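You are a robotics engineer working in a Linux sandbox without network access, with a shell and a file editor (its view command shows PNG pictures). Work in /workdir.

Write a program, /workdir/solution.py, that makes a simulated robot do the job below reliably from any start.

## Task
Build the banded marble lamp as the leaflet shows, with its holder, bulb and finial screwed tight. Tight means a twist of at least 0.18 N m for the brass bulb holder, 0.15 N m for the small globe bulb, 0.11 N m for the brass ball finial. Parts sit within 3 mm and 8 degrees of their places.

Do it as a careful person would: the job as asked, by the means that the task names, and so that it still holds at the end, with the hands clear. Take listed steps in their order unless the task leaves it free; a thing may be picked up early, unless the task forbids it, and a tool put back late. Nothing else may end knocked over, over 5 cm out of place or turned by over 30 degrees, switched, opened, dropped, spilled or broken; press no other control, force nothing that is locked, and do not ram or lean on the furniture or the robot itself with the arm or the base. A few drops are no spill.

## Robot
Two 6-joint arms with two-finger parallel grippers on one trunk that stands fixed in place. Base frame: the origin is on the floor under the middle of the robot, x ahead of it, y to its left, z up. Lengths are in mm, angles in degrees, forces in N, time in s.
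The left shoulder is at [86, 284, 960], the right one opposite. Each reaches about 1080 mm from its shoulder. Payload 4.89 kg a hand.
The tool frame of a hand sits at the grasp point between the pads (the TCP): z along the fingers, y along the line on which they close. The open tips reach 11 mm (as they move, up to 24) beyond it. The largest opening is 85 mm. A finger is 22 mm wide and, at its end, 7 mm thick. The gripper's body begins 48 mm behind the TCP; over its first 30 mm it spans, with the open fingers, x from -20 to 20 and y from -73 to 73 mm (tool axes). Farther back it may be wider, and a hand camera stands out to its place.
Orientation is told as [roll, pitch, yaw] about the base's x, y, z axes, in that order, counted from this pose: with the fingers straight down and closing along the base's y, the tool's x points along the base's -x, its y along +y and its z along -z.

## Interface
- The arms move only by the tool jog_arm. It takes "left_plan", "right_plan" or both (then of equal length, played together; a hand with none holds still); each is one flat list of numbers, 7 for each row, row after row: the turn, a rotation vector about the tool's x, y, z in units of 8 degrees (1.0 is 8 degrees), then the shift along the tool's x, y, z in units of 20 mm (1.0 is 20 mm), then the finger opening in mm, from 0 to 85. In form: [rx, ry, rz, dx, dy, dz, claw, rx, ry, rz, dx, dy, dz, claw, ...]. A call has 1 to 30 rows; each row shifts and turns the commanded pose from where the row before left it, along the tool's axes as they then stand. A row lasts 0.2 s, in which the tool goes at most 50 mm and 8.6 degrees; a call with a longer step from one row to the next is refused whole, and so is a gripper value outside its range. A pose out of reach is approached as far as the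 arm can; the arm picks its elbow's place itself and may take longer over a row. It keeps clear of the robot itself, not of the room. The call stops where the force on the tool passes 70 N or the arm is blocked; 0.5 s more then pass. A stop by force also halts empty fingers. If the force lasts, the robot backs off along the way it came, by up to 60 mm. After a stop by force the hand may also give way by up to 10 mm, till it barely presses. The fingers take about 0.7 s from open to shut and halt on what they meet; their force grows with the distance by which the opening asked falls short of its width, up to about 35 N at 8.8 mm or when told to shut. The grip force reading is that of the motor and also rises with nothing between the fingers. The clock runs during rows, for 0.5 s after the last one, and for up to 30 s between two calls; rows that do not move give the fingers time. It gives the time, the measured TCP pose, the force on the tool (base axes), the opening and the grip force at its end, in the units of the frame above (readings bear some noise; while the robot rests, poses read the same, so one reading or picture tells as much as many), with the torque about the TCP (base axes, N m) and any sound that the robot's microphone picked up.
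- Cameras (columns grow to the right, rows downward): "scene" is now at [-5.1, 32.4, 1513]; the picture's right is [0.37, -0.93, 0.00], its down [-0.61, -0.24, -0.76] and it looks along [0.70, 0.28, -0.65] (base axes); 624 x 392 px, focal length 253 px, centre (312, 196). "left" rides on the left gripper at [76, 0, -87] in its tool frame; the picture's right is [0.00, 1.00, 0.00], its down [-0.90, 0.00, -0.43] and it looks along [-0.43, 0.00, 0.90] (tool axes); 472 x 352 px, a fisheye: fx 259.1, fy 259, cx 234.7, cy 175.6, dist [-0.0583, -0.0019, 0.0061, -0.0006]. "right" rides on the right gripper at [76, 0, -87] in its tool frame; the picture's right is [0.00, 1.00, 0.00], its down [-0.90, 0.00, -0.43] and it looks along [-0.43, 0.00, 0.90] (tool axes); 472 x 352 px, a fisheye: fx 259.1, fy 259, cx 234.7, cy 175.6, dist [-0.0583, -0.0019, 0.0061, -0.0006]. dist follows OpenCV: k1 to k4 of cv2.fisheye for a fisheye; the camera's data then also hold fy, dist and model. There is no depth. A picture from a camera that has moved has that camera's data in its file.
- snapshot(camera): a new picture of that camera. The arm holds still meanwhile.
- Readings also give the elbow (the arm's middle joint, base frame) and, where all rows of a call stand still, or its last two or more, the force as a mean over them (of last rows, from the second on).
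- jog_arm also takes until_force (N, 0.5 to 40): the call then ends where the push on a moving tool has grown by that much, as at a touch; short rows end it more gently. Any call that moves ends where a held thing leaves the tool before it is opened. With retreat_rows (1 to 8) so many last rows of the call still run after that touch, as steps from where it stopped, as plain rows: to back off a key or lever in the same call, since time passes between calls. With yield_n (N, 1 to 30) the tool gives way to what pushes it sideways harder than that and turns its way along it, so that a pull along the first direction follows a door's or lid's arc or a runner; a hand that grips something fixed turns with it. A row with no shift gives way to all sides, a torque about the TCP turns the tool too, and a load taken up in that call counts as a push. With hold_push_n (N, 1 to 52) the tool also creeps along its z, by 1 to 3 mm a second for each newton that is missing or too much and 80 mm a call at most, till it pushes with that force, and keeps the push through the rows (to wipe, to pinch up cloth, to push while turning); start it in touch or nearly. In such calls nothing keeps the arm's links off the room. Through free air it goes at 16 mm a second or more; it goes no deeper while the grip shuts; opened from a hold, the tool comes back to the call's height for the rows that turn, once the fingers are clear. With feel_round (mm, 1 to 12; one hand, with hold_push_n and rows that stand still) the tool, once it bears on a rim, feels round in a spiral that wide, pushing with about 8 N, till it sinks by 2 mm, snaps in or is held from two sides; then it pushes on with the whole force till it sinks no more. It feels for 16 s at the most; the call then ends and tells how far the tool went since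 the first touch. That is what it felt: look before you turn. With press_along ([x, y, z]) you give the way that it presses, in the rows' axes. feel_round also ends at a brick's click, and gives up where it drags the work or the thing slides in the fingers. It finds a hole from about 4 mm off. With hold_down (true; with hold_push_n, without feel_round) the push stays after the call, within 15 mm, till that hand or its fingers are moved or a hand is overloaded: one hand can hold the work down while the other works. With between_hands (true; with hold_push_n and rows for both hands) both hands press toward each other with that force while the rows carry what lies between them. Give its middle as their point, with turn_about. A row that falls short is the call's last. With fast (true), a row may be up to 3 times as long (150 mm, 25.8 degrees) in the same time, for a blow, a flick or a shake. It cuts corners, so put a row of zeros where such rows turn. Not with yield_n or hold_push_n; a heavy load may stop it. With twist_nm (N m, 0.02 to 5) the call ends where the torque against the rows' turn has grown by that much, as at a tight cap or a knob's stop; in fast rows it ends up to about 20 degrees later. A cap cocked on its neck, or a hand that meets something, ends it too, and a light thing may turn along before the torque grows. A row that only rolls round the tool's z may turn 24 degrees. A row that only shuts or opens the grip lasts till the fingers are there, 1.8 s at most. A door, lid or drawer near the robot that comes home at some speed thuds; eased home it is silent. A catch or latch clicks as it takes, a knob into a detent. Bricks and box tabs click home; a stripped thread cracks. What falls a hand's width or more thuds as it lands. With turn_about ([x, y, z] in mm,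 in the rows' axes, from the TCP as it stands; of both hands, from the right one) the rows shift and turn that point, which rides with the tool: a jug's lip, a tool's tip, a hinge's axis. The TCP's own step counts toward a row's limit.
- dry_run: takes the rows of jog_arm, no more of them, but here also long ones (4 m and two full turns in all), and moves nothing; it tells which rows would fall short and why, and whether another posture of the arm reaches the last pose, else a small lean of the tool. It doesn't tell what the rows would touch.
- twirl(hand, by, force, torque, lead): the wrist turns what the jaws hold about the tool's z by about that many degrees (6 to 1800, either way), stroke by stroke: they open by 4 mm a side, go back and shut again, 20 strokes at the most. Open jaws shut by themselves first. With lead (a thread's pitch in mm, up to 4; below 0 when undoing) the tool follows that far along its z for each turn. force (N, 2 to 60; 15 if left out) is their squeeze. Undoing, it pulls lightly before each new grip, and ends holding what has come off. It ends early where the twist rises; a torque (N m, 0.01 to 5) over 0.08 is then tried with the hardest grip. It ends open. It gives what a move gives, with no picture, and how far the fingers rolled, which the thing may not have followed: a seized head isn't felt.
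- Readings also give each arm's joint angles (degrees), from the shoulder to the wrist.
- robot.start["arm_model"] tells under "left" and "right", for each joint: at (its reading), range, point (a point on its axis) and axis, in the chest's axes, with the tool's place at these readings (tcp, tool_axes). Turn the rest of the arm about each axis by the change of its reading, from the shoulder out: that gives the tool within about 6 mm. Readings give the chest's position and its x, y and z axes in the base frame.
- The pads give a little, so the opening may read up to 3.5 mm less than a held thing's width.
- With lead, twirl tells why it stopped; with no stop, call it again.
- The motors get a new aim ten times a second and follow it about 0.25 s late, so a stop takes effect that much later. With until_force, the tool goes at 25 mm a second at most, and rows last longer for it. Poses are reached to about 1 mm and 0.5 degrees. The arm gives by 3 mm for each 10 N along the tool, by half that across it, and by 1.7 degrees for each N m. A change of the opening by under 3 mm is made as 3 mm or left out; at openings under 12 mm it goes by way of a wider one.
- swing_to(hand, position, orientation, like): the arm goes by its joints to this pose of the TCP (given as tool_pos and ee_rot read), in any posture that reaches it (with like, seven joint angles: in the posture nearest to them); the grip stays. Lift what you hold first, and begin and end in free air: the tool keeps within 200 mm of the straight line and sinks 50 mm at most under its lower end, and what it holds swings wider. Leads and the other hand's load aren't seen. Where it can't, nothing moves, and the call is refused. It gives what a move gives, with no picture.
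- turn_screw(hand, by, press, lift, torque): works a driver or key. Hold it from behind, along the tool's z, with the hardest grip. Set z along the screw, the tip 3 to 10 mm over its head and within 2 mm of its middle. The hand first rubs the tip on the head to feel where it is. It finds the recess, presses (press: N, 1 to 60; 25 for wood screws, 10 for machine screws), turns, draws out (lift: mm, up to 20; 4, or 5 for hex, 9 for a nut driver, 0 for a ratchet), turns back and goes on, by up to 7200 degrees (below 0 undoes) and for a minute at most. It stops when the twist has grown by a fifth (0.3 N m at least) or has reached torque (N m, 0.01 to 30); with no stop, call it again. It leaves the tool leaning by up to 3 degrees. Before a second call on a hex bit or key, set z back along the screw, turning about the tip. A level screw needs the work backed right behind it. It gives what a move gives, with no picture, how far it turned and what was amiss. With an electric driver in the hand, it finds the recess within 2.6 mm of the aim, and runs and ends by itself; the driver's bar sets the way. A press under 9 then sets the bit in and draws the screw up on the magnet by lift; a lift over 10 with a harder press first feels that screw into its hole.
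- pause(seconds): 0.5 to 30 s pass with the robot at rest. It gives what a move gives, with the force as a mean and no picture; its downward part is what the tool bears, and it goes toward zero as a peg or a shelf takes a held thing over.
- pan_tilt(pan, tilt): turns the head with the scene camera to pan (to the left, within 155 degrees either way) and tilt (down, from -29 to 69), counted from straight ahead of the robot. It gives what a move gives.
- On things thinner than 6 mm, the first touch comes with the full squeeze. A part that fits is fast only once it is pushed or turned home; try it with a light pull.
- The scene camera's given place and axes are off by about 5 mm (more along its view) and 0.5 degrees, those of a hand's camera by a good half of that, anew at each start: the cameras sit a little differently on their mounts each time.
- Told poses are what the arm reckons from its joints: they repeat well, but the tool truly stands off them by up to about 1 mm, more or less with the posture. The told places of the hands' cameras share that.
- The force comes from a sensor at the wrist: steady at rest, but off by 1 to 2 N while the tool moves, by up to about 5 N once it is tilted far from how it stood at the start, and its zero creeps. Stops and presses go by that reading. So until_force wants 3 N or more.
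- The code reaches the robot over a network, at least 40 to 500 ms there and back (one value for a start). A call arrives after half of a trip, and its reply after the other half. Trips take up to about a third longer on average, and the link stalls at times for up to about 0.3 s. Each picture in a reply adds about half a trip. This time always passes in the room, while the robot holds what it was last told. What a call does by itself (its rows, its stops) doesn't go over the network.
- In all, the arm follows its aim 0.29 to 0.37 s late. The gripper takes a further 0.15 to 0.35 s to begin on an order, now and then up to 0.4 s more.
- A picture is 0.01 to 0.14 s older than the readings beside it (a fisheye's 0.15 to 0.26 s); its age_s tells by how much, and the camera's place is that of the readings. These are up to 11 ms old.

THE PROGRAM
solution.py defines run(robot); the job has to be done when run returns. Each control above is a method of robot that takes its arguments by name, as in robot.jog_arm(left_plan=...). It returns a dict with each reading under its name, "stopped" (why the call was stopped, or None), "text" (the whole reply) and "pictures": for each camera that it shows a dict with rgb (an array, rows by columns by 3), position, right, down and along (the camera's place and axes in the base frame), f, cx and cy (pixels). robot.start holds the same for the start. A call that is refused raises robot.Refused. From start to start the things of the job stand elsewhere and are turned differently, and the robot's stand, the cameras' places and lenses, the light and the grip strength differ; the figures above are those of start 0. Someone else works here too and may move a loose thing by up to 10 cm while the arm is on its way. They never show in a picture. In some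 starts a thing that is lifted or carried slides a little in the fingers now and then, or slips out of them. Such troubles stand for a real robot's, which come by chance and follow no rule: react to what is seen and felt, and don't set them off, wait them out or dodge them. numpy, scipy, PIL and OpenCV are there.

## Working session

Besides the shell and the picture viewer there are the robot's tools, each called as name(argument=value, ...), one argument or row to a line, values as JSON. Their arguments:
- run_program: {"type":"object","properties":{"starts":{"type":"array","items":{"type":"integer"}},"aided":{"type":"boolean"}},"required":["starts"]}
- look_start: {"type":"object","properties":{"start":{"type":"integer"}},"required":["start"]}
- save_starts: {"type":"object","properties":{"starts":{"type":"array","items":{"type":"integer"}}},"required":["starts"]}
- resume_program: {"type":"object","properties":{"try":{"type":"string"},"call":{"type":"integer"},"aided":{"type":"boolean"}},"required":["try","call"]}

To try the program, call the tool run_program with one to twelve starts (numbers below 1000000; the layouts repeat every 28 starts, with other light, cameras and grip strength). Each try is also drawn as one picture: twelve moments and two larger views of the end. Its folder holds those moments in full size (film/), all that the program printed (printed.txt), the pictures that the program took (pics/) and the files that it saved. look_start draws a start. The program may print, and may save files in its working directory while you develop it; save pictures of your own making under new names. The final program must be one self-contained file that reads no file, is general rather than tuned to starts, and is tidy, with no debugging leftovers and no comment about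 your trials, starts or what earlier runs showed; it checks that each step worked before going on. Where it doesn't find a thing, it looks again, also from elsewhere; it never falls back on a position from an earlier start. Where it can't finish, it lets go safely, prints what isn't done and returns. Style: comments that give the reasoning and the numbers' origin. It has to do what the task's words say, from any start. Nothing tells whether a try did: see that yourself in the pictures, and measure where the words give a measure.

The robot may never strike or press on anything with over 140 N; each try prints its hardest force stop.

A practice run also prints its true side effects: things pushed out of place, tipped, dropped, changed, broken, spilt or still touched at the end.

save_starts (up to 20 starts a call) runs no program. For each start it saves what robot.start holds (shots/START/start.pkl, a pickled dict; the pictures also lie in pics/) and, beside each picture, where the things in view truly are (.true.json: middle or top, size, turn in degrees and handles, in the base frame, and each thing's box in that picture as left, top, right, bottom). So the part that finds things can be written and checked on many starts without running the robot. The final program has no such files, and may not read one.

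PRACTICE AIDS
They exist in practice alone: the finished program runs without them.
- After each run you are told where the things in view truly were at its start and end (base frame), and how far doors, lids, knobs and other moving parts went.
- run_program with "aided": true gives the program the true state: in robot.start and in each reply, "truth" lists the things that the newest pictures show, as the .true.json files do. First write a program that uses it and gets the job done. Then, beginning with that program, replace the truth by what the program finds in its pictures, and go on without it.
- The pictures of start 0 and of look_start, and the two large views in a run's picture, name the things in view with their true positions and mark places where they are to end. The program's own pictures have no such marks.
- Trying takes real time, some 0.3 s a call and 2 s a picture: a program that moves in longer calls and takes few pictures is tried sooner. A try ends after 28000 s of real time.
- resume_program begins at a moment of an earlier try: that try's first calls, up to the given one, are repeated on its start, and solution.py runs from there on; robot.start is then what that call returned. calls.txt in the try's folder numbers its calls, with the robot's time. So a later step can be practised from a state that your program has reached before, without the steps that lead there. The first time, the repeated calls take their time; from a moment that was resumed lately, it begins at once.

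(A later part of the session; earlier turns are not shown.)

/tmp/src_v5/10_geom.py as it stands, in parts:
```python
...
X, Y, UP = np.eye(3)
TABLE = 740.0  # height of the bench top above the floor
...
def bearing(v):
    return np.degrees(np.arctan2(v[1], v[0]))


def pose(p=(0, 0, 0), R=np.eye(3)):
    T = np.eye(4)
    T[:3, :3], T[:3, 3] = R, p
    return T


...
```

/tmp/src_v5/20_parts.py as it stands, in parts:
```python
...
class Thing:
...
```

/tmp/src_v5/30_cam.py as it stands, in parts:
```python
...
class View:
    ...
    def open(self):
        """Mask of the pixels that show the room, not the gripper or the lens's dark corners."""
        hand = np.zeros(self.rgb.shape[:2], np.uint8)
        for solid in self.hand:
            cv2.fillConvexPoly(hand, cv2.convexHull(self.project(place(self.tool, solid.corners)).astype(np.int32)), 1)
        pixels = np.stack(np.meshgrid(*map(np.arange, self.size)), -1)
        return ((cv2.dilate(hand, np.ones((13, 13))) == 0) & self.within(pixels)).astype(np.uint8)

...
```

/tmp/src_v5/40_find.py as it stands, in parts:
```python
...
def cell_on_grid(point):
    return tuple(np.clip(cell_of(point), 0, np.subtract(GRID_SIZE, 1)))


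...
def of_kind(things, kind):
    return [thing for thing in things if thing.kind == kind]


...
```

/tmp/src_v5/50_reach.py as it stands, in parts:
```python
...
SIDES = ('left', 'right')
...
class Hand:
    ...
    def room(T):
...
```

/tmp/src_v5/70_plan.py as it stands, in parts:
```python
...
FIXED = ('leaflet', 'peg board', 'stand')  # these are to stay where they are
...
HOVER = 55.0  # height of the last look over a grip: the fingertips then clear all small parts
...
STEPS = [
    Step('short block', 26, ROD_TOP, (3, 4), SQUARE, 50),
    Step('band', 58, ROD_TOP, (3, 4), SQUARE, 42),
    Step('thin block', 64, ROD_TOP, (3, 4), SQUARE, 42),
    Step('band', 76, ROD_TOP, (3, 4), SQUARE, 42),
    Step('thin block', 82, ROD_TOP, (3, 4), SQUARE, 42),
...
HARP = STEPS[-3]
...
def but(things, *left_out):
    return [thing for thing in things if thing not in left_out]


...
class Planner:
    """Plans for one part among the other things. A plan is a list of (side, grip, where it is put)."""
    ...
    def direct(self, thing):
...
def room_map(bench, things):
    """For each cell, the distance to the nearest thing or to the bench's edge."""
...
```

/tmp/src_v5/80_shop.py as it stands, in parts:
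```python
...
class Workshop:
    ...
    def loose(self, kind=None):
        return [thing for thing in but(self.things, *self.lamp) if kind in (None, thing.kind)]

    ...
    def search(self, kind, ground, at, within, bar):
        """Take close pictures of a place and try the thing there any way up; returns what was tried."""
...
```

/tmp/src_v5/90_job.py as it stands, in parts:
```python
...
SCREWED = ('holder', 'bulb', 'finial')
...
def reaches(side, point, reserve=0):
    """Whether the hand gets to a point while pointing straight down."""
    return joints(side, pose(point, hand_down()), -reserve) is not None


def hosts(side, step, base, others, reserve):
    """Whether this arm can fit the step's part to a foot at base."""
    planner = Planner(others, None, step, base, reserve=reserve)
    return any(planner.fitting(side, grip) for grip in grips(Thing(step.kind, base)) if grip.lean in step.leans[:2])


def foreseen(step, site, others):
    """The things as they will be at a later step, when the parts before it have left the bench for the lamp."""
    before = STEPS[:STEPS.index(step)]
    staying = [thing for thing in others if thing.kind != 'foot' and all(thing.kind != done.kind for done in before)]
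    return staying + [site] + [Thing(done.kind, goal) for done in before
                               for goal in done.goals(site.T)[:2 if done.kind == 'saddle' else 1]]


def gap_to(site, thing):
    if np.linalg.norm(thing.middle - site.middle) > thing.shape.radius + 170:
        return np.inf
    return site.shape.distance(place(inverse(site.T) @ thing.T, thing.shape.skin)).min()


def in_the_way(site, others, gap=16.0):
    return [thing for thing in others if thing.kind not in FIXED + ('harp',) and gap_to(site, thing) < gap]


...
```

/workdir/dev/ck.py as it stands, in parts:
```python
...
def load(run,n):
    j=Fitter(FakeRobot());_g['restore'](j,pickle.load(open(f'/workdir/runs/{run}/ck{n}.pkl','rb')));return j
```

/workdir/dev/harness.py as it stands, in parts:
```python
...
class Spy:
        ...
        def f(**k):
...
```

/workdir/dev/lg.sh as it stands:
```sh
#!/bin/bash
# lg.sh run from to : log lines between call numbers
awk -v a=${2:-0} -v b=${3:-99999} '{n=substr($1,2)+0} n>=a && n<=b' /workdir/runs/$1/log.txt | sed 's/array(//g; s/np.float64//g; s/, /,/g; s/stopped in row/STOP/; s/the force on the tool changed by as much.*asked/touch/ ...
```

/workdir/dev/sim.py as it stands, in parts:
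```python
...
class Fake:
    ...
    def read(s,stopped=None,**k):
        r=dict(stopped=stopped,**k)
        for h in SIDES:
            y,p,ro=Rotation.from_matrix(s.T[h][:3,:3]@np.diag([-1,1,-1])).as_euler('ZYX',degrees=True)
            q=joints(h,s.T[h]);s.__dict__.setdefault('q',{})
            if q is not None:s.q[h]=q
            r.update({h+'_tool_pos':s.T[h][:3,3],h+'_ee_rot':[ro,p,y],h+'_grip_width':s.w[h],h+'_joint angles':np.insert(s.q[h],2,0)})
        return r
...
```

```bash
cd /workdir/dev; ./lg.sh 027_start73 266 291 330; ./lg.sh 027_start73 324 337 260 | grep -v SURVEY; grep -n "twirl" ../runs/027_start73/calls.txt | head -3; for s in 72 71 67 65; do grep -h -B3 "twirl" ../runs/027_start$s/log.txt | head -6 | cut -c1-290; echo; done
```

```text
[266 664s]     look
[266 664s]   confirm foot 9 moved [-0.  -0.2 -0. ] [ 0.  -0.   0.8] sup 0.68  
[266 664s]   ONLAMP saddle saddle 143.8 0.75 9 
[266 664s] CKPT 9  cpu 65
[266 664s] PICK holder right lean 0 w 30 [ 789.9 -139.3  760. ]
[267 669s]     jog_a r 15  [789.4,-139.9,838.4] [0.3,-0.2,87.3] F [0.5,-1.1,-0.1] T [0.2,0.07,0.04] w 44.4  
[268 669s]     look
[268 669s]   confirm holder 1 moved [-0.1 -2.8  0. ] [ 0.  0. -5.] sup 0.66  
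[269 672s]     jog_a r 8 {'until_force': 5.0} [789.7,-141.8,802.0] [-0.1,0.1,82.6] F [0.3,-1.1,-0.4] T [0.18,0.06,0.03] w 44.4  
[270 673s]     jog_a r 4 {'until_force': 5.0} [789.5,-142.4,783.7] [-0.1,0.1,82.6] F [-0.2,-1.0,0.3] T [0.16,-0.03,0.02] w 44.4  
[271 675s]     jog_a r 3  [789.5,-142.7,784.0] [-0.1,0.1,82.6] F [0.1,-1.2,0.8] T [0.18,0.0,0.03] w 30.0  
[272 677s]     jog_a r 5 {'until_force': 9} [789.7,-142.4,805.9] [-0.1,0.1,82.6] F [-0.2,-0.7,-0.8] T [0.13,-0.02,0.0] w 29.6  
[273 678s]     jog_a r 4  [789.6,-142.7,839.1] [-0.1,0.1,82.6] F [0.4,-0.2,-1.5] T [0.06,0.05,0.04] w 29.6  
[273 678s] MATE holder
[274 684s]     jog_a r 24  [715.1,35.3,966.8] [0.0,-0.4,30.5] F [-0.3,-0.8,4.0] T [0.08,0.01,0.0] w 29.6  
[275 684s]     look
[275 684s]   held moved [  1.1   0.6 -16.5] [-0.4  0.6  0. ] sup 0.28 0.67 
[275 684s]   confirm foot 9 moved [-0.4  0.4 -0. ] [ 0.  -0.  -0.4] sup 0.68  
[276 686s]     jog_a r 3  [693.2,22.1,978.5] [0.2,0.1,30.0] F [0.9,-0.3,-1.3] T [0.07,0.15,0.02] w 29.6  
[277 687s]     jog_a r 2  [692.2,22.1,971.7] [0.2,0.1,30.0] F [0.1,-1.0,-0.8] T [0.15,0.04,0.02] w 29.6  
[278 688s]     jog_a r 2  [692.9,22.4,966.2] [0.2,0.1,30.0] F [-0.5,-1.3,-0.3] T [0.21,-0.05,0.02] w 29.6  
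[279 690s]     jog_a r 4 {'until_force': 5.0} [692.8,22.1,954.6] [-0.3,0.3,30.0] F [-0.7,-3.5,0.3] T [0.16,0.02,0.0] w 29.6 STOP 4 (right hand): touch
[279 690s]   reached 154.4 of 157.5
[280 735s]     twirl r 0 {'hand': 'right','by': 1800,'force': 15,'torque': 0.27,'lead': 1.5} [692.1,23.5,956.2] [-0.9,0.0,50.5] F [-0.1,-0.9,-0.1] T [0.15,-0.02,0.02] w 0.0 the grip shut on nothing {'fingers rolled': 520.0,'strokes': 4}
[281 737s]     twirl r 0 {'hand': 'right','by': 1800,'force': 15,'torque': 0.23,'lead': 1.5} [692.1,23.5,956.2] [-0.9,0.0,50.5] F [-0.1,-0.8,-0.2] T [0.13,-0.01,0.02] w 0.0 the jaws are shut,and hold nothing {'fingers rolled': 0.0,'strokes': 0}
[282 740s]     twirl r 0 {'hand': 'right','by': 1800,'force': 15,'torque': 0.23,'lead': 1.5} [692.1,23.5,956.2] [-0.9,0.0,50.5] F [-0.3,-0.9,-0.4] T [0.15,-0.04,0.03] w 0.0 the jaws are shut,and hold nothing {'fingers rolled': 0.0,'strokes': 0}
[283 742s]     twirl r 0 {'hand': 'right','by': 1800,'force': 15,'torque': 0.23,'lead': 1.5} [692.1,23.5,956.2] [-0.9,0.0,50.5] F [-0.1,-0.9,-0.1] T [0.15,-0.02,0.02] w 0.0 the jaws are shut,and hold nothing {'fingers rolled': 0.0,'strokes': 0}
[284 744s]     twirl r 0 {'hand': 'right','by': 1800,'force': 15,'torque': 0.23,'lead': 1.5} [692.1,23.5,956.2] [-0.9,0.0,50.5] F [0.0,-0.5,-0.2] T [0.1,0.0,0.02] w 0.0 the jaws are shut,and hold nothing {'fingers rolled': 0.0,'strokes': 0}
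[285 746s]     twirl r 0 {'hand': 'right','by': 1800,'force': 15,'torque': 0.23,'lead': 1.5} [692.1,23.5,956.2] [-0.9,0.0,50.5] F [-0.1,-0.7,-0.1] T [0.11,-0.01,0.02] w 0.0 the jaws are shut,and hold nothing {'fingers rolled': 0.0,'strokes': 0}
[286 748s]     twirl r 0 {'hand': 'right','by': 1800,'force': 15,'torque': 0.23,'lead': 1.5} [692.1,23.5,956.2] [-0.9,0.0,50.5] F [-0.2,-1.0,-0.3] T [0.17,-0.02,0.01] w 0.0 the jaws are shut,and hold nothing {'fingers rolled': 0.0,'strokes': 0}
[287 751s]     twirl r 0 {'hand': 'right','by': 1800,'force': 15,'torque': 0.23,'lead': 1.5} [692.1,23.5,956.2] [-0.9,0.0,50.5] F [0.0,-1.0,-0.3] T [0.16,0.0,0.02] w 0.0 the jaws are shut,and hold nothing {'fingers rolled': 0.0,'strokes': 0}
[288 752s]     jog_a r 3  [692.1,23.5,956.2] [-0.9,0.0,50.5] F [-0.1,-0.8,0.0] T [0.14,-0.01,0.02] w 0.0  
[288 752s] TROUBLE the holder does not run on its thread
[288 752s] CKPT 9  cpu 66
[289 754s]     jog_a r 3  [692.1,23.5,956.2] [-0.9,0.0,50.5] F [-0.1,-1.1,-0.2] T [0.18,-0.01,0.02] w 24.0  
[290 759s]     jog_a r 22  [499.8,-501.2,1099.8] [0.1,0.0,-0.2] F [0.2,-0.7,-0.8] T [0.12,0.04,0.01] w 24.0  
[291 762s]     jog_a l 13  [699.5,660.5,1039.8] [-0.2,-0.1,0.2] F [-0.1,0.0,0.3] T [-0.01,-0.03,0.0] w 65.6  
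[324 864s]     look
[324 864s]   ONLAMP holder holder 157.2 0.48 9 
[324 864s] HUNT holder ([693.6, 22.4,917.2]),[-0., 0., 1.]),(0.48),'')
[324 864s] CKPT 9  cpu 100
[324 864s] PICK holder right lean 0 w 30 [693.6  22.4 917.2]
[325 870s]     jog_a l 21  [500.3,500.3,1100.7] [0.4,-0.3,-0.3] F [0.1,-0.5,0.5] T [0.08,-0.01,-0.01] w 85.2  
[326 877s]     jog_a r 26  [693.2,22.5,998.1] [0.1,0.2,-119.8] F [-0.3,-0.8,-0.3] T [0.14,-0.04,0.01] w 44.0  
[327 877s]     look
[327 877s]   confirm holder 1 moved [ 2.  2. -0.] [-0.   0.  -0.3] sup 0.73  
[328 880s]     jog_a r 8 {'until_force': 5.0} [695.9,24.4,959.8] [0.1,0.2,-119.8] F [-0.4,-0.6,-0.1] T [0.1,-0.04,0.03] w 44.0  
[329 881s]     jog_a r 4 {'until_force': 5.0} [694.8,24.1,941.3] [0.1,0.2,-119.8] F [0.1,-0.7,0.7] T [0.14,0.01,0.01] w 44.0  
[330 883s]     jog_a r 3  [695.0,24.0,941.5] [0.1,0.2,-120.0] F [0.7,-0.4,0.5] T [0.07,0.04,-0.01] w 30.0  
[331 884s]     jog_a r 5 {'until_force': 9} [694.7,23.9,941.5] [0.1,0.1,-120.0] F [-2.2,-1.5,0.3] T [0.02,0.1,0.01] w 30.0 STOP 3 (right hand): touch
[332 885s]     jog_a r 1 {'until_force': 5.0} [694.8,23.9,941.5] [0.0,0.1,-120.0] F [-4.0,-2.3,-0.1] T [0.11,0.11,0.0] w 30.0  
[333 887s]     jog_a r 3  [694.7,23.9,941.5] [0.1,0.1,-120.0] F [0.1,-1.0,0.6] T [0.17,0.02,0.01] w 44.0  
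[333 887s] TROUBLE the holder is caught
[333 887s] CKPT 9  cpu 100
[334 889s]     jog_a r 6 {'until_force': 25} [696.0,24.8,971.2] [0.1,0.1,-120.0] F [0.4,-1.3,-0.8] T [0.22,0.06,0.02] w 44.0  
[335 895s]     jog_a r 26  [499.6,-499.1,1102.7] [-0.1,-0.1,-0.2] F [0.3,-0.7,0.0] T [0.14,0.05,0.01] w 44.0  
[336 898s]     jog_a l 13  [699.6,659.3,1039.8] [0.2,0.0,0.1] F [-0.3,0.1,0.5] T [-0.02,-0.05,-0.01] w 85.2  
[337 898s]     look
280:280 735.0 s twirl
281:281 737.2 s twirl
282:282 739.6 s twirl
[283 678s]     jog_a r 3 {'hold_push_n': 8.0, 'feel_round': 3, 'press_along': [0.0, -0.01, 1.0]} [720.9, -0.1, 938.6] [0.3, -1.0, 26.0] F [0.0, 1.2, -1.7] T [0.06, -0.01, -0.02] w 28.8 stopped in row 3 (right hand): it sank and bears again, or is held from two {'the right tool went since t
[284 679s]     jog_a r 1 {'until_force': 5.0} [720.9, -0.1, 938.6] [0.3, -1.0, 26.0] F [-0.4, -0.3, -0.5] T [0.05, -0.02, -0.02] w 28.8 stopped in row 1 (right hand): the force on the tool changed by as much as  
[284 679s]   reached 154.5 of 157.5
[285 743s]     twirl r 0 {'hand': 'right', 'by': 1800, 'force': 15, 'torque': 0.27, 'lead': 1.5} [719.6, -0.7, 934.9] [0.3, 0.9, -124.1] F [0.2, -0.7, -0.9] T [0.08, 0.0, -0.01] w 44.4  {'fingers rolled': 1050.0, 'strokes': 7}
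[286 789s]     twirl r 0 {'hand': 'right', 'by': 1290, 'force': 15, 'torque': 0.27, 'lead': 1.5} [719.3, -0.5, 932.7] [0.3, -0.8, -5.7] F [0.1, -0.4, -1.1] T [0.02, 0.0, 0.0] w 44.4 the twist at the wrist rose to the torque asked for {'fingers rolled': 383.0, 'strokes': 5}
--

[345 934s]     jog_a r 2  [667.0, 49.3, 951.4] [0.0, 0.3, 29.5] F [0.1, 0.2, -0.5] T [-0.03, 0.01, -0.03] w 29.9  
[346 935s]     jog_a r 4 {'until_force': 5.0} [667.1, 49.6, 943.9] [0.0, 0.3, 29.5] F [-0.1, 0.2, -1.4] T [-0.01, -0.02, -0.04] w 29.9 stopped in row 4 (right hand): the force on the tool changed by as much as  
[346 935s]   reached 159.7 of 157.5
[347 1004s]     twirl r 0 {'hand': 'right', 'by': 1800, 'force': 15, 'torque': 0.27, 'lead': 1.5} [666.6, 49.3, 941.1] [0.2, 0.3, -120.3] F [-0.3, 0.1, -0.2] T [0.0, -0.04, -0.03] w 44.6  {'fingers rolled': 1050.0, 'strokes': 7}
[348 1054s]     twirl r 0 {'hand': 'right', 'by': 1290, 'force': 15, 'torque': 0.27, 'lead': 1.5} [666.4, 49.2, 939.8] [0.0, 0.6, -60.0] F [-0.1, 0.5, -0.5] T [-0.05, -0.02, -0.03] w 45.4 the twist at the wrist rose to the torque asked for {'fingers rolled': 483.0, 'strokes': 5}
--

[386 1002s]     jog_a l 2  [791.0, 143.1, 950.4] [0.4, 0.2, 0.6] F [-0.5, -0.1, -1.0] T [0.03, -0.11, 0.01] w 29.9  
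[387 1003s]     jog_a l 4 {'until_force': 5.0} [791.2, 143.2, 943.7] [0.4, 0.2, 0.6] F [-0.3, -0.2, -1.4] T [0.04, -0.07, -0.01] w 29.9 stopped in row 4 (left hand): the force on the tool changed by as much as w 
[387 1003s]   reached 159.8 of 157.5
[388 1072s]     twirl l 0 {'hand': 'left', 'by': 1800, 'force': 15, 'torque': 0.27, 'lead': 1.5} [789.9, 143.5, 942.4] [0.8, 0.5, -159.2] F [-0.7, -0.3, -0.5] T [0.06, -0.12, 0.0] w 45.3  {'fingers rolled': 1060.0, 'strokes': 7}
[389 1134s]     twirl l 0 {'hand': 'left', 'by': 1280, 'force': 15, 'torque': 0.27, 'lead': 1.5} [790.2, 143.4, 940.6] [-0.6, -0.7, 1.6] F [-0.3, -0.1, -0.8] T [0.02, -0.08, -0.02] w 45.5 the twist at the wrist rose to the torque asked for {'fingers rolled': 552.0, 'strokes': 6}
--

[279 744s]     jog_a l 2  [717.1, -1.3, 950.7] [0.1, -0.2, -29.1] F [0.2, -0.2, 0.4] T [0.01, 0.01, -0.01] w 29.7  
[280 746s]     jog_a l 4 {'until_force': 5.0} [716.6, -1.3, 939.7] [0.1, -0.2, -29.1] F [-0.1, 0.5, 1.5] T [-0.04, 0.06, 0.0] w 29.1 stopped in row 4 (left hand): the force on the tool changed by as much as w 
[280 746s]   reached 155.4 of 157.5
[281 813s]     twirl l 0 {'hand': 'left', 'by': 1800, 'force': 15, 'torque': 0.27, 'lead': 1.5} [717.7, -1.3, 935.7] [1.0, -0.2, -178.5] F [-0.1, 0.3, 0.3] T [-0.07, -0.02, -0.02] w 44.4  {'fingers rolled': 1050.0, 'strokes': 7}
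[282 861s]     twirl l 0 {'hand': 'left', 'by': 1290, 'force': 15, 'torque': 0.27, 'lead': 1.5} [717.6, -1.5, 934.8] [-0.7, -0.3, -50.8] F [-0.5, 0.4, 0.4] T [-0.09, -0.08, 0.0] w 44.4 the twist at the wrist rose to the torque asked for {'fingers rolled': 382.0, 'strokes': 5}
--
```

```bash
cd /workdir/dev; ./lg.sh 027_start66 68 78 260 | grep -v SURVEY; echo; grep -E "PICK|PUT|MATE|TROUBLE|PUSH|HUNT" ../runs/027_start68/log.txt | cut -c1-130 | head -120
```

```text
[68 202s]     jog_a r 6  [676.0,-46.9,854.7] [0.5,-39.5,-6.4] F [1.4,0.2,-0.8] T [-0.03,0.08,0.03] w 58.5  
[69 202s]     look
[69 202s]   confirm stand 2 moved [-0.3 -0.2  0. ] [ 0. -0. -0.] sup 0.84  
[69 202s] CKPT 0  cpu 45
[69 202s] PICK shade right lean 3 w 4 [1043.1    5.8  794. ]
[70 213s]     jog_a r 30  [925.2,19.6,938.0] [16.0,31.6,-98.7] F [-0.8,-0.2,-1.0] T [0.03,-0.14,-0.03] w 24.4  
[71 215s]     jog_a r 9  [973.1,34.1,905.8] [0.0,38.7,-119.8] F [-0.8,-0.2,-1.0] T [0.03,-0.1,-0.05] w 24.4  
[72 215s]     look
[72 215s]   confirm shade 1 moved [ 2.2  0.4 -0. ] [-0.  0.  0.] sup 0.76  
[73 218s]     jog_a r 8 {'until_force': 5.0} [975.7,35.3,868.5] [0.0,38.7,-119.3] F [-0.3,-0.2,-1.3] T [0.07,-0.08,0.0] w 24.4  
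[74 219s]     jog_a r 4 {'until_force': 5.0} [976.1,34.4,850.6] [0.0,38.7,-119.3] F [-1.2,-0.5,-0.8] T [0.05,-0.14,-0.06] w 24.4  
[75 221s]     jog_a r 3  [976.1,34.5,850.3] [0.0,38.7,-119.3] F [-0.8,-0.7,-0.6] T [0.07,-0.08,-0.02] w 0.0  
[75 221s] TROUBLE the fingers shut to 0.0 mm on the shade
[75 221s] CKPT 0  cpu 49
[76 223s]     jog_a r 3  [976.1,34.5,850.3] [0.0,38.7,-119.3] F [-1.0,-0.3,-0.8] T [0.04,-0.12,-0.05] w 23.9  
[77 224s]     jog_a r 3 {'until_force': 25} [976.2,34.5,865.3] [0.0,38.7,-119.3] F [-0.7,-0.1,-2.2] T [0.12,-0.15,-0.06] w 23.9  
[78 231s]     jog_a r 30  [498.4,-496.8,1103.1] [-0.3,0.0,-0.3] F [-0.3,0.3,-0.2] T [-0.03,-0.04,0.01] w 23.9  

[28 63s] PICK tall block left lean -2 w 50.0 [1002.1  303.4  762. ]
[36 114s] PUT [740.  60. 740.] [0. 0. 1.]
[44 130s] PICK saddle left lean 0 w 12 [893.  217.6 751.7]
[51 157s] PUT [810. 290. 740.] [0. 0. 1.]
[58 168s] PICK saddle right lean 3 w 12 [809.7 290.8 751.7]
[68 203s] PUT [ 940. -380.  740.] [0. 0. 1.]
[81 237s] PICK holder left lean 4 w 30 [863.2 -54.8 754.7]
[90 264s] PUT [710. 150. 740.] [0. 0. 1.]
[98 283s] PICK bulb right lean None w 71.35007818159802 [658.9 -45.5 758.3]
[106 311s] TROUBLE the fingers shut to 44.0 mm on the bulb
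[139 384s] PICK bulb right lean -4 w 45 [671.6 -35.6 758.3]
[147 415s] MATE bulb
[157 432s] PICK finial left lean -4 w 27 [789.2 200.8 752.2]
[165 461s] PUT [770. 140. 740.] [0. 0. 1.]
[173 479s] PICK foot left lean 4 w 12 [956.3  39.  821.5]
[180 500s] PUT [ 766. -300.  740.] [0. 0. 1.]
[188 521s] TROUBLE the foot is not seen where it was
[218 587s] PICK thin block left lean 0 w 40 [900.5 335.2 746. ]
[226 619s] PUT [780. 290. 740.] [0. 0. 1.]
[233 632s] PICK short block right lean 3 w 50.0 [847.6 109.7 756. ]
[243 689s] MATE short block
[252 710s] PICK band right lean 3 w 43 [705.7 347.3 761. ]
[260 739s] MATE band
[272 771s] PICK thin block right lean 3 w 40 [780.8 290.7 746. ]
[280 797s] MATE thin block
[292 832s] PICK thin block left lean 0 w 40 [845.5 465.6 746. ]
[300 854s] PUT [780. 290. 740.] [0. 0. 1.]
[301 855s] TROUBLE the thin block has slipped out
[332 922s] HUNTING thin block
[339 946s] HUNT thin block (array([818.2, 395.4, 746. ]), array([0., 0., 1.]), np.float64(0.85), '')
[339 946s] PUSH band left [713.7 497.5 761. ] [96.  0.  0.]
[372 1035s] PUSH band left [801.4 489.3 761. ] [96.  0.  0.]
[406 1130s] HUNTING thin block
[413 1155s] HUNT thin block (array([868.4, 368.4, 746. ]), array([0., 0., 1.]), np.float64(0.82), '')
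[413 1155s] PUSH band left [875.6 463.4 761. ] [90.2 32.8  0. ]
[446 1246s] HUNTING thin block
[453 1272s] HUNT thin block (array([902.8, 356.2, 746. ]), array([0., 0., 1.]), np.float64(0.81), '')
[453 1272s] PICK thin block left lean 0 w 40 [902.8 356.2 746. ]
[460 1294s] PUT [710. 360. 740.] [0. 0. 1.]
[467 1306s] PICK thin block left lean 0 w 40 [711.2 360.8 746. ]
[474 1318s] PUT [710. 360. 740.] [0. 0. 1.]
[481 1328s] PUSH band left [959.6 478.7 761. ] [90.2 32.8  0. ]
[515 1414s] PUSH band left [962.6 480.  761. ] [73.5 61.7  0. ]
[549 1506s] PUSH band left [965.9 482.4 761. ] [73.5 61.7  0. ]
[583 1598s] PUSH band left [986.6 486.7 761. ] [33.  57.2  0. ]
[617 1689s] PUSH band left [960.6 484.4 761. ] [-48.   83.1   0. ]
[651 1782s] PUSH band left [932.2 538.  761. ] [-73.5  61.7   0. ]
[685 1871s] PUSH band left [931.9 537.7 761. ] [-73.5  61.7   0. ]
[719 1962s] PUSH band left [982.2 594.  761. ] [73.5 61.7  0. ]
[753 2052s] PUSH band left [985.2 596.1 761. ] [73.5 61.7  0. ]
[787 2145s] PUSH band left [993.9 600.2 761. ] [73.5 61.7  0. ]
[821 2235s] PUSH band left [994.8 600.5 761. ] [73.5 61.7  0. ]
[857 2332s] PUSH band left [1006.6  609.7  761. ] [48.  83.1  0. ]
[893 2429s] PUSH band left [1006.4  610.2  761. ] [48.  83.1  0. ]
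[927 2519s] PUSH band left [1012.9  616.5  761. ] [48.  83.1  0. ]
[961 2611s] PUSH band left [1014.1  618.   761. ] [48.  83.1  0. ]
[995 2700s] PUSH band left [1017.4  623.3  761. ] [48.  83.1  0. ]
[1029 2794s] PUSH band left [1041.3  652.7  761. ] [33.  57.2  0. ]
[1065 2889s] PUSH band left [1058.8  678.4  761. ] [27.6 23.1  0. ]
[1099 2978s] PUSH band left [1063.   680.1  761. ] [18.  31.2  0. ]
[1133 3066s] PUSH band left [1063.1  680.9  761. ] [18.  31.2  0. ]
[1169 3163s] PUSH band left [1063.6  686.6  761. ] [18.  31.2  0. ]
[1203 3250s] PUSH band left [1067.7  689.4  761. ] [ 6.3 35.5  0. ]
[1237 3340s] PUSH band left [1020.6  659.6  761. ] [-73.5  61.7   0. ]
[1271 3432s] HUNTING band
[1295 3528s] HUNT band (array([951. , 712.7, 762. ]), array([0.3, 0.1, 1. ]), np.float64(0.42), '')
[1299 3545s] TROUBLE the band is not seen where it was
[1326 3602s] HUNTING band
[1349 3697s] HUNT band not found
[1349 3697s] PUSH band left [951.1 711.2 761. ] [ 90.2 -32.8   0. ]
[1382 3780s] HUNTING band
[1391 3810s] HUNT band not found
[1391 3810s] HUNTING band
[1417 3912s] HUNT band not found
[1417 3912s] PUSH band left [959.3 708.9 761. ] [ 90.2 -32.8   0. ]
[1450 3999s] HUNTING band
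[1462 4039s] HUNT band not found
[1462 4039s] HUNTING band
[1484 4122s] HUNT band (array([995.4, 774.1, 761. ]), array([ 0., -0.,  1.]), np.float64(0.59), '')
[1484 4122s] TROUBLE no grip on the band is free
[1512 4195s] HUNTING band
[1529 4259s] HUNT band (array([1010.7, -220.4,  762.1]), array([ 1. , -0.1,  0.2]), np.float64(0.44), '')
[1533 4278s] TROUBLE the band is not seen where it was
[1561 4341s] HUNTING band
[1584 4426s] HUNT band not found
[1584 4426s] PUSH band left [965.7 706.9 761. ] [ 90.2 -32.8   0. ]
[1617 4508s] HUNTING band
[1626 4538s] HUNT band not found
[1626 4538s] HUNTING band
[1643 4608s] HUNT band not found
[1643 4608s] PUSH band left [966.1 707.  761. ] [ 90.2 -32.8   0. ]
[1677 4710s] HUNTING band
[1689 4750s] HUNT band not found
[1689 4750s] HUNTING band
[1724 4886s] HUNT band (array([997.1, 775.5, 760.3]), array([-0.,  0.,  1.]), np.float64(0.76), '')
```

```bash
cd /workdir/dev; cat ck.py; ls ../runs/027_start68/ | grep ck | sort -V | head -20 | tr '\n' ' '; cat t43.py
```

```text
"""load(run,n) -> Fitter with state, no robot"""
from dv import *
class FakeRobot:
    Refused=Exception
    def __init__(s):
        s.start={}
        for h in SIDES:
            s.start.update({h+'_tool_pos':PARK[h][:3,3],h+'_ee_rot':[0,0,0],h+'_grip_width':85,h+'_joint angles':np.insert(joints(h,PARK[h]),2,0)})
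import dv
_h=open('/workdir/dev/harness.py').read();_g=dict(dv.__dict__);exec(_h[_h.index('class Dev'):_h.index('def err')],_g)
def load(run,n):
    j=Fitter(FakeRobot());_g['restore'](j,pickle.load(open(f'/workdir/runs/{run}/ck{n}.pkl','rb')));return j
ck0.pkl ck28.pkl ck44.pkl ck58.pkl ck76.pkl ck98.pkl ck106.pkl ck139.pkl ck157.pkl ck173.pkl ck188.pkl ck218.pkl ck233.pkl ck252.pkl ck272.pkl ck292.pkl ck301.pkl ck339.pkl ck372.pkl ck413.pkl from ck import *
np.set_printoptions(precision=1)
def why(side,T,opening,things,m):
    q=joints(side,T)
    if q is None:
        q=joints(side,T,60);return f'reach {q}'
    sp=posture(side,q)[1]
    if bench_gap(T,opening)<.5:return 'bench'
    for t in things:
        if hand_gap(T,opening,[t])<m:return f'hand:{t.kind} {hand_gap(T,opening,[t]):.1f}'
        if arm_gap(sp,[t])<0:return f'arm:{t.kind} {arm_gap(sp,[t]):.1f}'
    if cdist(sp,PARKED[OTHER[side]]).min()<165:return 'other arm'
def explain(run,n,kind):
    j=load(run,n);part=j.loose(kind)[0];step=next(s for s in STEPS[len(j.lamp)-1:] if s.kind==kind);pl=j.planner(part,step)
    print(run,n,part.middle,part.T[2,:3]*57,'foot',j.lamp[0].middle,bearing(j.base()[:3,0]),'lifts',lifts_off(part,pl.others),'direct',bool(pl.direct(part)))
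    for g in grips(part):
        if g.lean not in step.leans:continue
        for side in SIDES:
            T=part.T@g.G;w=why(side,T,g.opening,pl.others+[part],.5) or why(side,hover_over(T),g.opening,pl.others,2.5);o=[]
            for goal in step.goals(pl.base) if not w else ():
                T=goal@g.G;o.append([why(side,P,g.opening,pl.later,.5) for P in [T,backed(T),shifted(T,(step.halts[0]-step.seat)*UP),step.stand_off(T,step.halts[0])]])
            print('  ',side,round(bearing((part.T@g.G)[:3,0])),w,o)
if __name__=='__main__':
    for a in sys.argv[1:]:r,n,k=a.split(':');explain(r,int(n),k)
```

View /workdir/runs/027_start68/film.png

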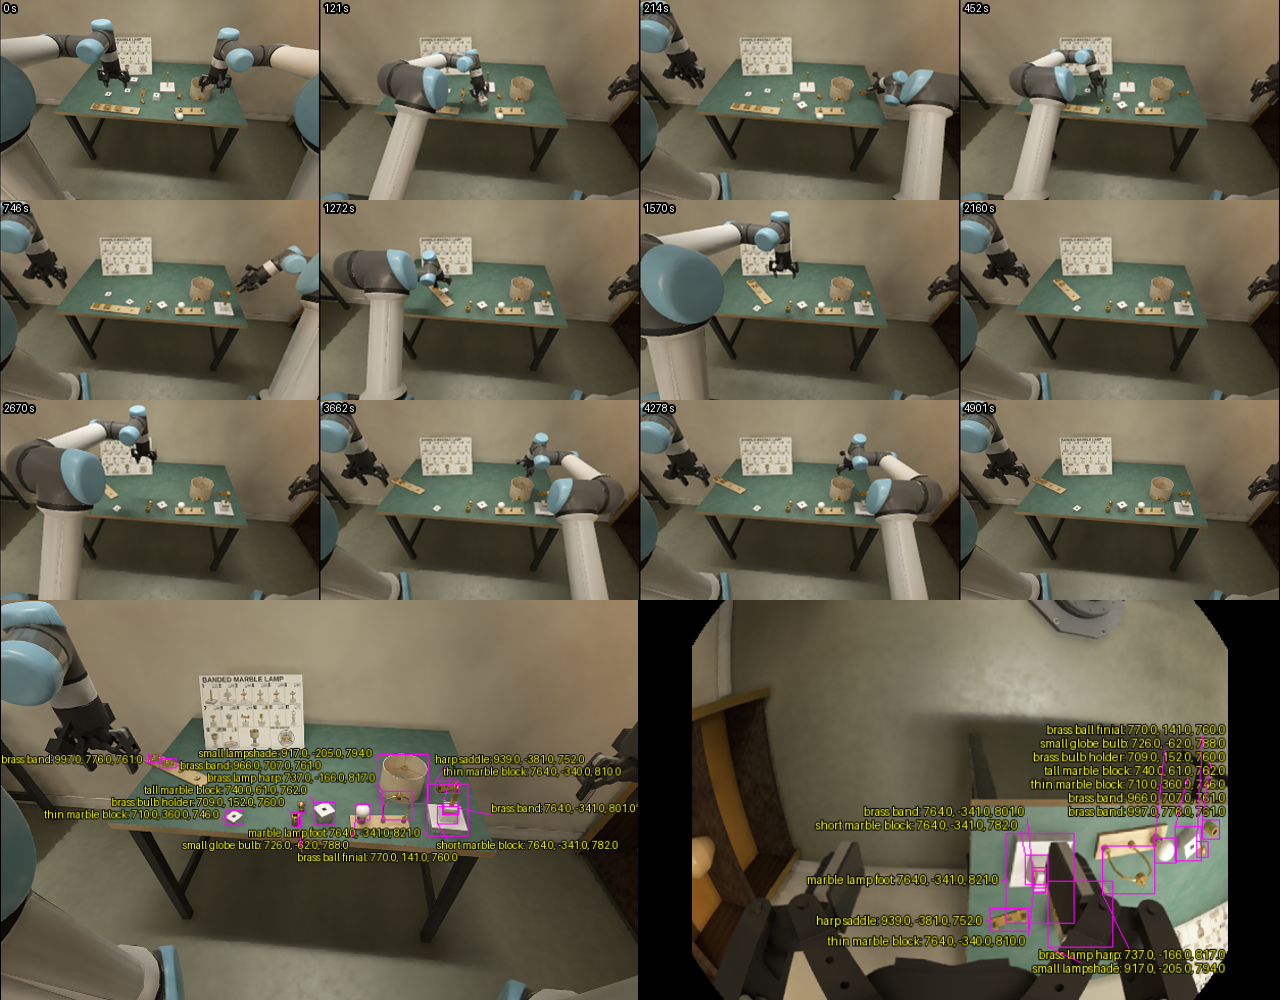

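```bash
cd /workdir/dev; export OMP_NUM_THREADS=1; cat > t44.py <<'E'
from ck import *
np.set_printoptions(precision=0)
import dv
run,n=sys.argv[1].split(':');j=load(run,int(n));foot=j.loose('foot')[0] if j.loose('foot') else j.lamp[0];others=but(j.things,foot)
for t in j.things:print(t.kind,t.middle,round(bearing(t.T[:3,0])),end='; ')
print()
for reserve in (12,4):
    fixed=[t for t in others if t.kind in FIXED];room=room_map(j.bench,fixed)
    fetchers = {thing: {side for side in SIDES if reaches(side, thing.middle + HOVER * UP)} or set(SIDES) for thing in others}
    options=[]
    for T in [foot.T] + [pose((x, y, TABLE)) for x in range(670, 860, 12) for y in range(-300, 350, 12)]:
        site, space = Thing('foot', T), room[cell_on_grid(T[:3, 3])]
        if space < 64 or any(gap_to(site, thing) < 8 for thing in fixed):continue
        high, low = ({side for side in SIDES if reaches(side, T[:3, 3] + height * UP, reserve)} for height in (392, 280))
        fitters = {step.kind: high if step.kind in ('harp', 'shade', 'finial') else low for step in STEPS}
        handed_over = [thing.kind for thing in others if thing.kind in fitters and not fetchers[thing] & fitters[thing.kind]]
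        if high and 'harp' not in handed_over:
            moves = sum(0.1 if thing.kind in SCREWED else 1 for thing in in_the_way(site, others))
            moves += len(handed_over) + (T is not foot.T) - 0.5 * (len(high) + len(low))
            options.append((moves - min(space, 130) / 25, site, fitters,high,low))
    options.sort(key=lambda o:o[0]);print('reserve',reserve,len(options));k=0
    for c,site,fitters,high,low in options[:int(sys.argv[2])]:
        staying = but(others, *in_the_way(site, others)) + [site]
        planner = Planner(foreseen(HARP, site, but(staying, *of_kind(staying, 'harp'))), None, HARP, site.T, reserve=reserve)
        print(f'{c:.2f}',site.T[:2,3],high,low,[t.kind for t in in_the_way(site,others)],'harp',all(planner.direct(h) for h in of_kind(others,'harp')),[(s.kind,side) for s in STEPS for side in fitters[s.kind] if not hosts(side,s,site.T,staying,reserve/2)])
E
python3 t44.py 027_start68:28 16
```

```text
leaflet [1219.  402.  875.] 8; peg board [707. 373. 744.] 87; stand [ 732. -122.  755.] -85; foot [956.  39. 821.] 95; shade [ 916. -205.  794.] 112; harp [ 737. -166.  818.] -84; thin block [845. 466. 746.] -5; short block [848. 110. 756.] 88; tall block [1002.  303.  762.] 88; saddle [893. 218. 752.] 1; holder [863. -55. 755.] 167; thin block [901. 335. 746.] 94; finial [789. 201. 752.] -139; band [713. 497. 761.] -3; band [706. 347. 761.] 87; band [710. 422. 761.] 87; bulb [659. -45. 758.] 131; 
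reserve 12 95
-2.90 [742.  60.] {'left'} {'left', 'right'} [] harp False []
-2.60 [730.  60.] {'left'} {'left', 'right'} [] harp False []
-2.60 [730.  72.] {'left'} {'left', 'right'} [] harp False []
-2.60 [730.  84.] {'left'} {'left', 'right'} [] harp False []
-2.48 [730.  48.] {'left'} {'left', 'right'} [] harp False []
-2.40 [742.  48.] {'left'} {'left', 'right'} [] harp False []
-2.10 [718.  48.] {'left'} {'left', 'right'} [] harp False []
-2.10 [718.  60.] {'left'} {'left', 'right'} [] harp False []
-2.10 [718.  72.] {'left'} {'left', 'right'} [] harp False []
-2.10 [718.  84.] {'left'} {'left', 'right'} [] harp False []
-2.10 [718.  96.] {'left'} {'left', 'right'} [] harp False []
-1.60 [742.  72.] {'left'} {'left'} [] harp False []
-1.60 [742.  84.] {'left'} {'left'} [] harp False []
-1.60 [742.  96.] {'left'} {'left'} [] harp False []
-1.60 [742. 108.] {'left'} {'left'} [] harp False []
-1.50 [766.  96.] {'left'} {'left'} ['short block'] harp False []
reserve 4 134
-3.10 [742.  72.] {'left'} {'left', 'right'} [] harp False []
-3.10 [742.  84.] {'left'} {'left', 'right'} [] harp False []
-2.90 [742.  60.] {'left'} {'left', 'right'} [] harp False []
-2.60 [730.  60.] {'left'} {'left', 'right'} [] harp False []
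-2.60 [730.  72.] {'left'} {'left', 'right'} [] harp False []
-2.60 [730.  84.] {'left'} {'left', 'right'} [] harp False []
-2.60 [730.  96.] {'left'} {'left', 'right'} [] harp False []
-2.60 [730. 108.] {'left'} {'left', 'right'} [] harp False []
-2.48 [730.  48.] {'left'} {'left', 'right'} [] harp False []
-2.42 [754.  72.] {'left'} {'left', 'right'} ['short block'] harp False []
-2.40 [742.  48.] {'left'} {'left', 'right'} [] harp False []
-2.10 [718.  48.] {'left'} {'left', 'right'} [] harp False []
-2.10 [718.  60.] {'left'} {'left', 'right'} [] harp False []
-2.10 [718.  72.] {'left'} {'left', 'right'} [] harp False []
-2.10 [718.  84.] {'left'} {'left', 'right'} [] harp False []
-2.10 [718.  96.] {'left'} {'left', 'right'} [] harp False []
```

```bash
cd /workdir/dev; export OMP_NUM_THREADS=1; cat > t45.py <<'E'
import glob,re,pickle,numpy as np
np.set_printoptions(precision=0,suppress=True)
for d in sorted(glob.glob('/workdir/runs/02[0-9]_start*')):
    try:L=open(d+'/log.txt').read().split('\n')
    except: continue
    cks=sorted(int(f.split('ck')[-1][:-4]) for f in glob.glob(d+'/ck*.pkl'))
    npick=0
    for l in L:
        if ' PICK ' in l:npick+=1;last=l.split('PICK ')[1].split(' left')[0].split(' right')[0]
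        if 'TROUBLE' in l and re.search('not seen where|been moved|fingers shut|met something',l):
            n=int(l[1:].split()[0]);a=[c for c in cks if c<=n];b=[c for c in cks if c>n]
            if not a or not b:continue
            A,B=(pickle.load(open(f'{d}/ck{c}.pkl','rb')) for c in (a[-1],b[0]))
            o=[]
            for t in A['things']:
                c=[u for u in B['things'] if u['kind']==t['kind']]
                if not c:continue
                if min(np.linalg.norm((u['T']-t['T'])[:2,3]) for u in c)>12:
                    u=max(c,key=lambda u:min(np.linalg.norm((u['T']-x['T'])[:2,3]) for x in A['things'] if x['kind']==t['kind']))
                    o.append(f"{t['kind']} {t['T'][:2,3]}->{u['T'][:2,3]} {np.linalg.norm((u['T']-t['T'])[:2,3]):.0f}")
            if o:print(d.split('/')[-1],l.split(']')[0],'pick#',npick,last,'|',l.split('TROUBLE ')[1][:28],'|',*o[:2])
E
python3 t45.py | cut -c1-190
```

```text
020_start28 [318 1016s pick# 16 shade | the shade is not seen where  | shade [ 854. -196.]->[ 837. -247.] 54
020_start32 [202 527s pick# 10 tall block | the fingers met something at | tall block [767. 448.]->[832. 434.] 67
020_start35 [33 108s pick# 0 tall block | the holder is not seen where | holder [808.  37.]->[873.  77.] 77
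022_start40 [48 174s pick# 1 tall block | the tall block is not seen w | tall block [1002.  303.]->[994. 217.] 86
022_start40 [156 497s pick# 4 bulb | the bulb is not seen where i | bulb [776. 615.]->[792. 719.] 106
022_start41 [340 899s pick# 15 holder | the fingers shut to 0.0 mm o | holder [ 659. -249.]->[ 736. -276.] 82
022_start41 [732 2266s pick# 20 bulb | the bulb is not seen where i | bulb [829. -36.]->[816. -54.] 22
022_start43 [42 163s pick# 1 holder | the shade has been moved | shade [ 824. -102.]->[ 801. -171.] 73
022_start44 [68 215s pick# 2 holder | the fingers met something at | holder [ 819. -236.]->[ 779. -238.] 41
022_start44 [206 620s pick# 5 holder | the fingers met something at | holder [ 819. -237.]->[ 779. -238.] 41
022_start44 [252 754s pick# 6 holder | the fingers met something at | holder [ 819. -236.]->[ 779. -238.] 40
022_start44 [344 1029s pick# 8 holder | the fingers met something at | holder [ 819. -236.]->[ 779. -238.] 40
022_start45 [72 218s pick# 3 bulb | the stand has been moved | stand [ 665. -167.]->[ 634. -245.] 84
022_start45 [110 327s pick# 4 bulb | the stand is not seen where  | bulb [ 637. -185.]->[ 807. -327.] 221
022_start46 [73 232s pick# 3 holder | the shade has been moved | shade [995. -74.]->[1070.  -75.] 75
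022_start51 [154 496s pick# 5 bulb | the stand is not seen where  | bulb [803. -13.]->[ 682. -232.] 249
026_start54 [295 962s pick# 15 bulb | the harp is not seen where i | harp [ 672. -223.]->[ 674. -206.] 18
026_start56 [106 302s pick# 4 foot | the foot is not seen where i | foot [694.  60.]->[694.  81.] 21
026_start57 [320 1012s pick# 16 bulb | the harp is not seen where i | stand [ 752. -210.]->[ 729. -243.] 41 harp [ 762. -255.]->[ 685. -257.] 77
026_start59 [70 210s pick# 3 finial | the shade has been moved | shade [883. -19.]->[826.   2.] 61
026_start60 [72 242s pick# 3 finial | the finial is not seen where | finial [700. 250.]->[795. 208.] 104
026_start63 [33 105s pick# 0 finial | the holder is not seen where | holder [808.  36.]->[713.  34.] 95
027_start64 [107 307s pick# 5 short block | the foot is not seen where i | foot [707.  13.]->[790.  -5.] 85 short block [707.  63.]->[860. 429.] 398
027_start66 [75 221s pick# 3 shade | the fingers shut to 0.0 mm o | shade [1045.    6.]->[1092.   35.] 55
027_start67 [73 221s pick# 3 finial | the bulb has been moved | bulb [713.  -1.]->[798. 110.] 139
027_start67 [302 798s pick# 15 tall block | the tall block is not seen w | tall block [876. 307.]->[930. 269.] 66
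027_start68 [106 311s pick# 5 bulb | the fingers shut to 44.0 mm  | bulb [637. -18.]->[696. -10.] 59
027_start68 [188 521s pick# 8 foot | the foot is not seen where i | foot [ 766. -300.]->[ 763. -340.] 40
027_start68 [1533 4278s pick# 15 thin block | the band is not seen where i | band [1010. -218.]->[966. 707.] 926
027_start69 [361 1108s pick# 19 finial | the fingers shut to 0.0 mm o | finial [650. 251.]->[710. 195.] 82
```

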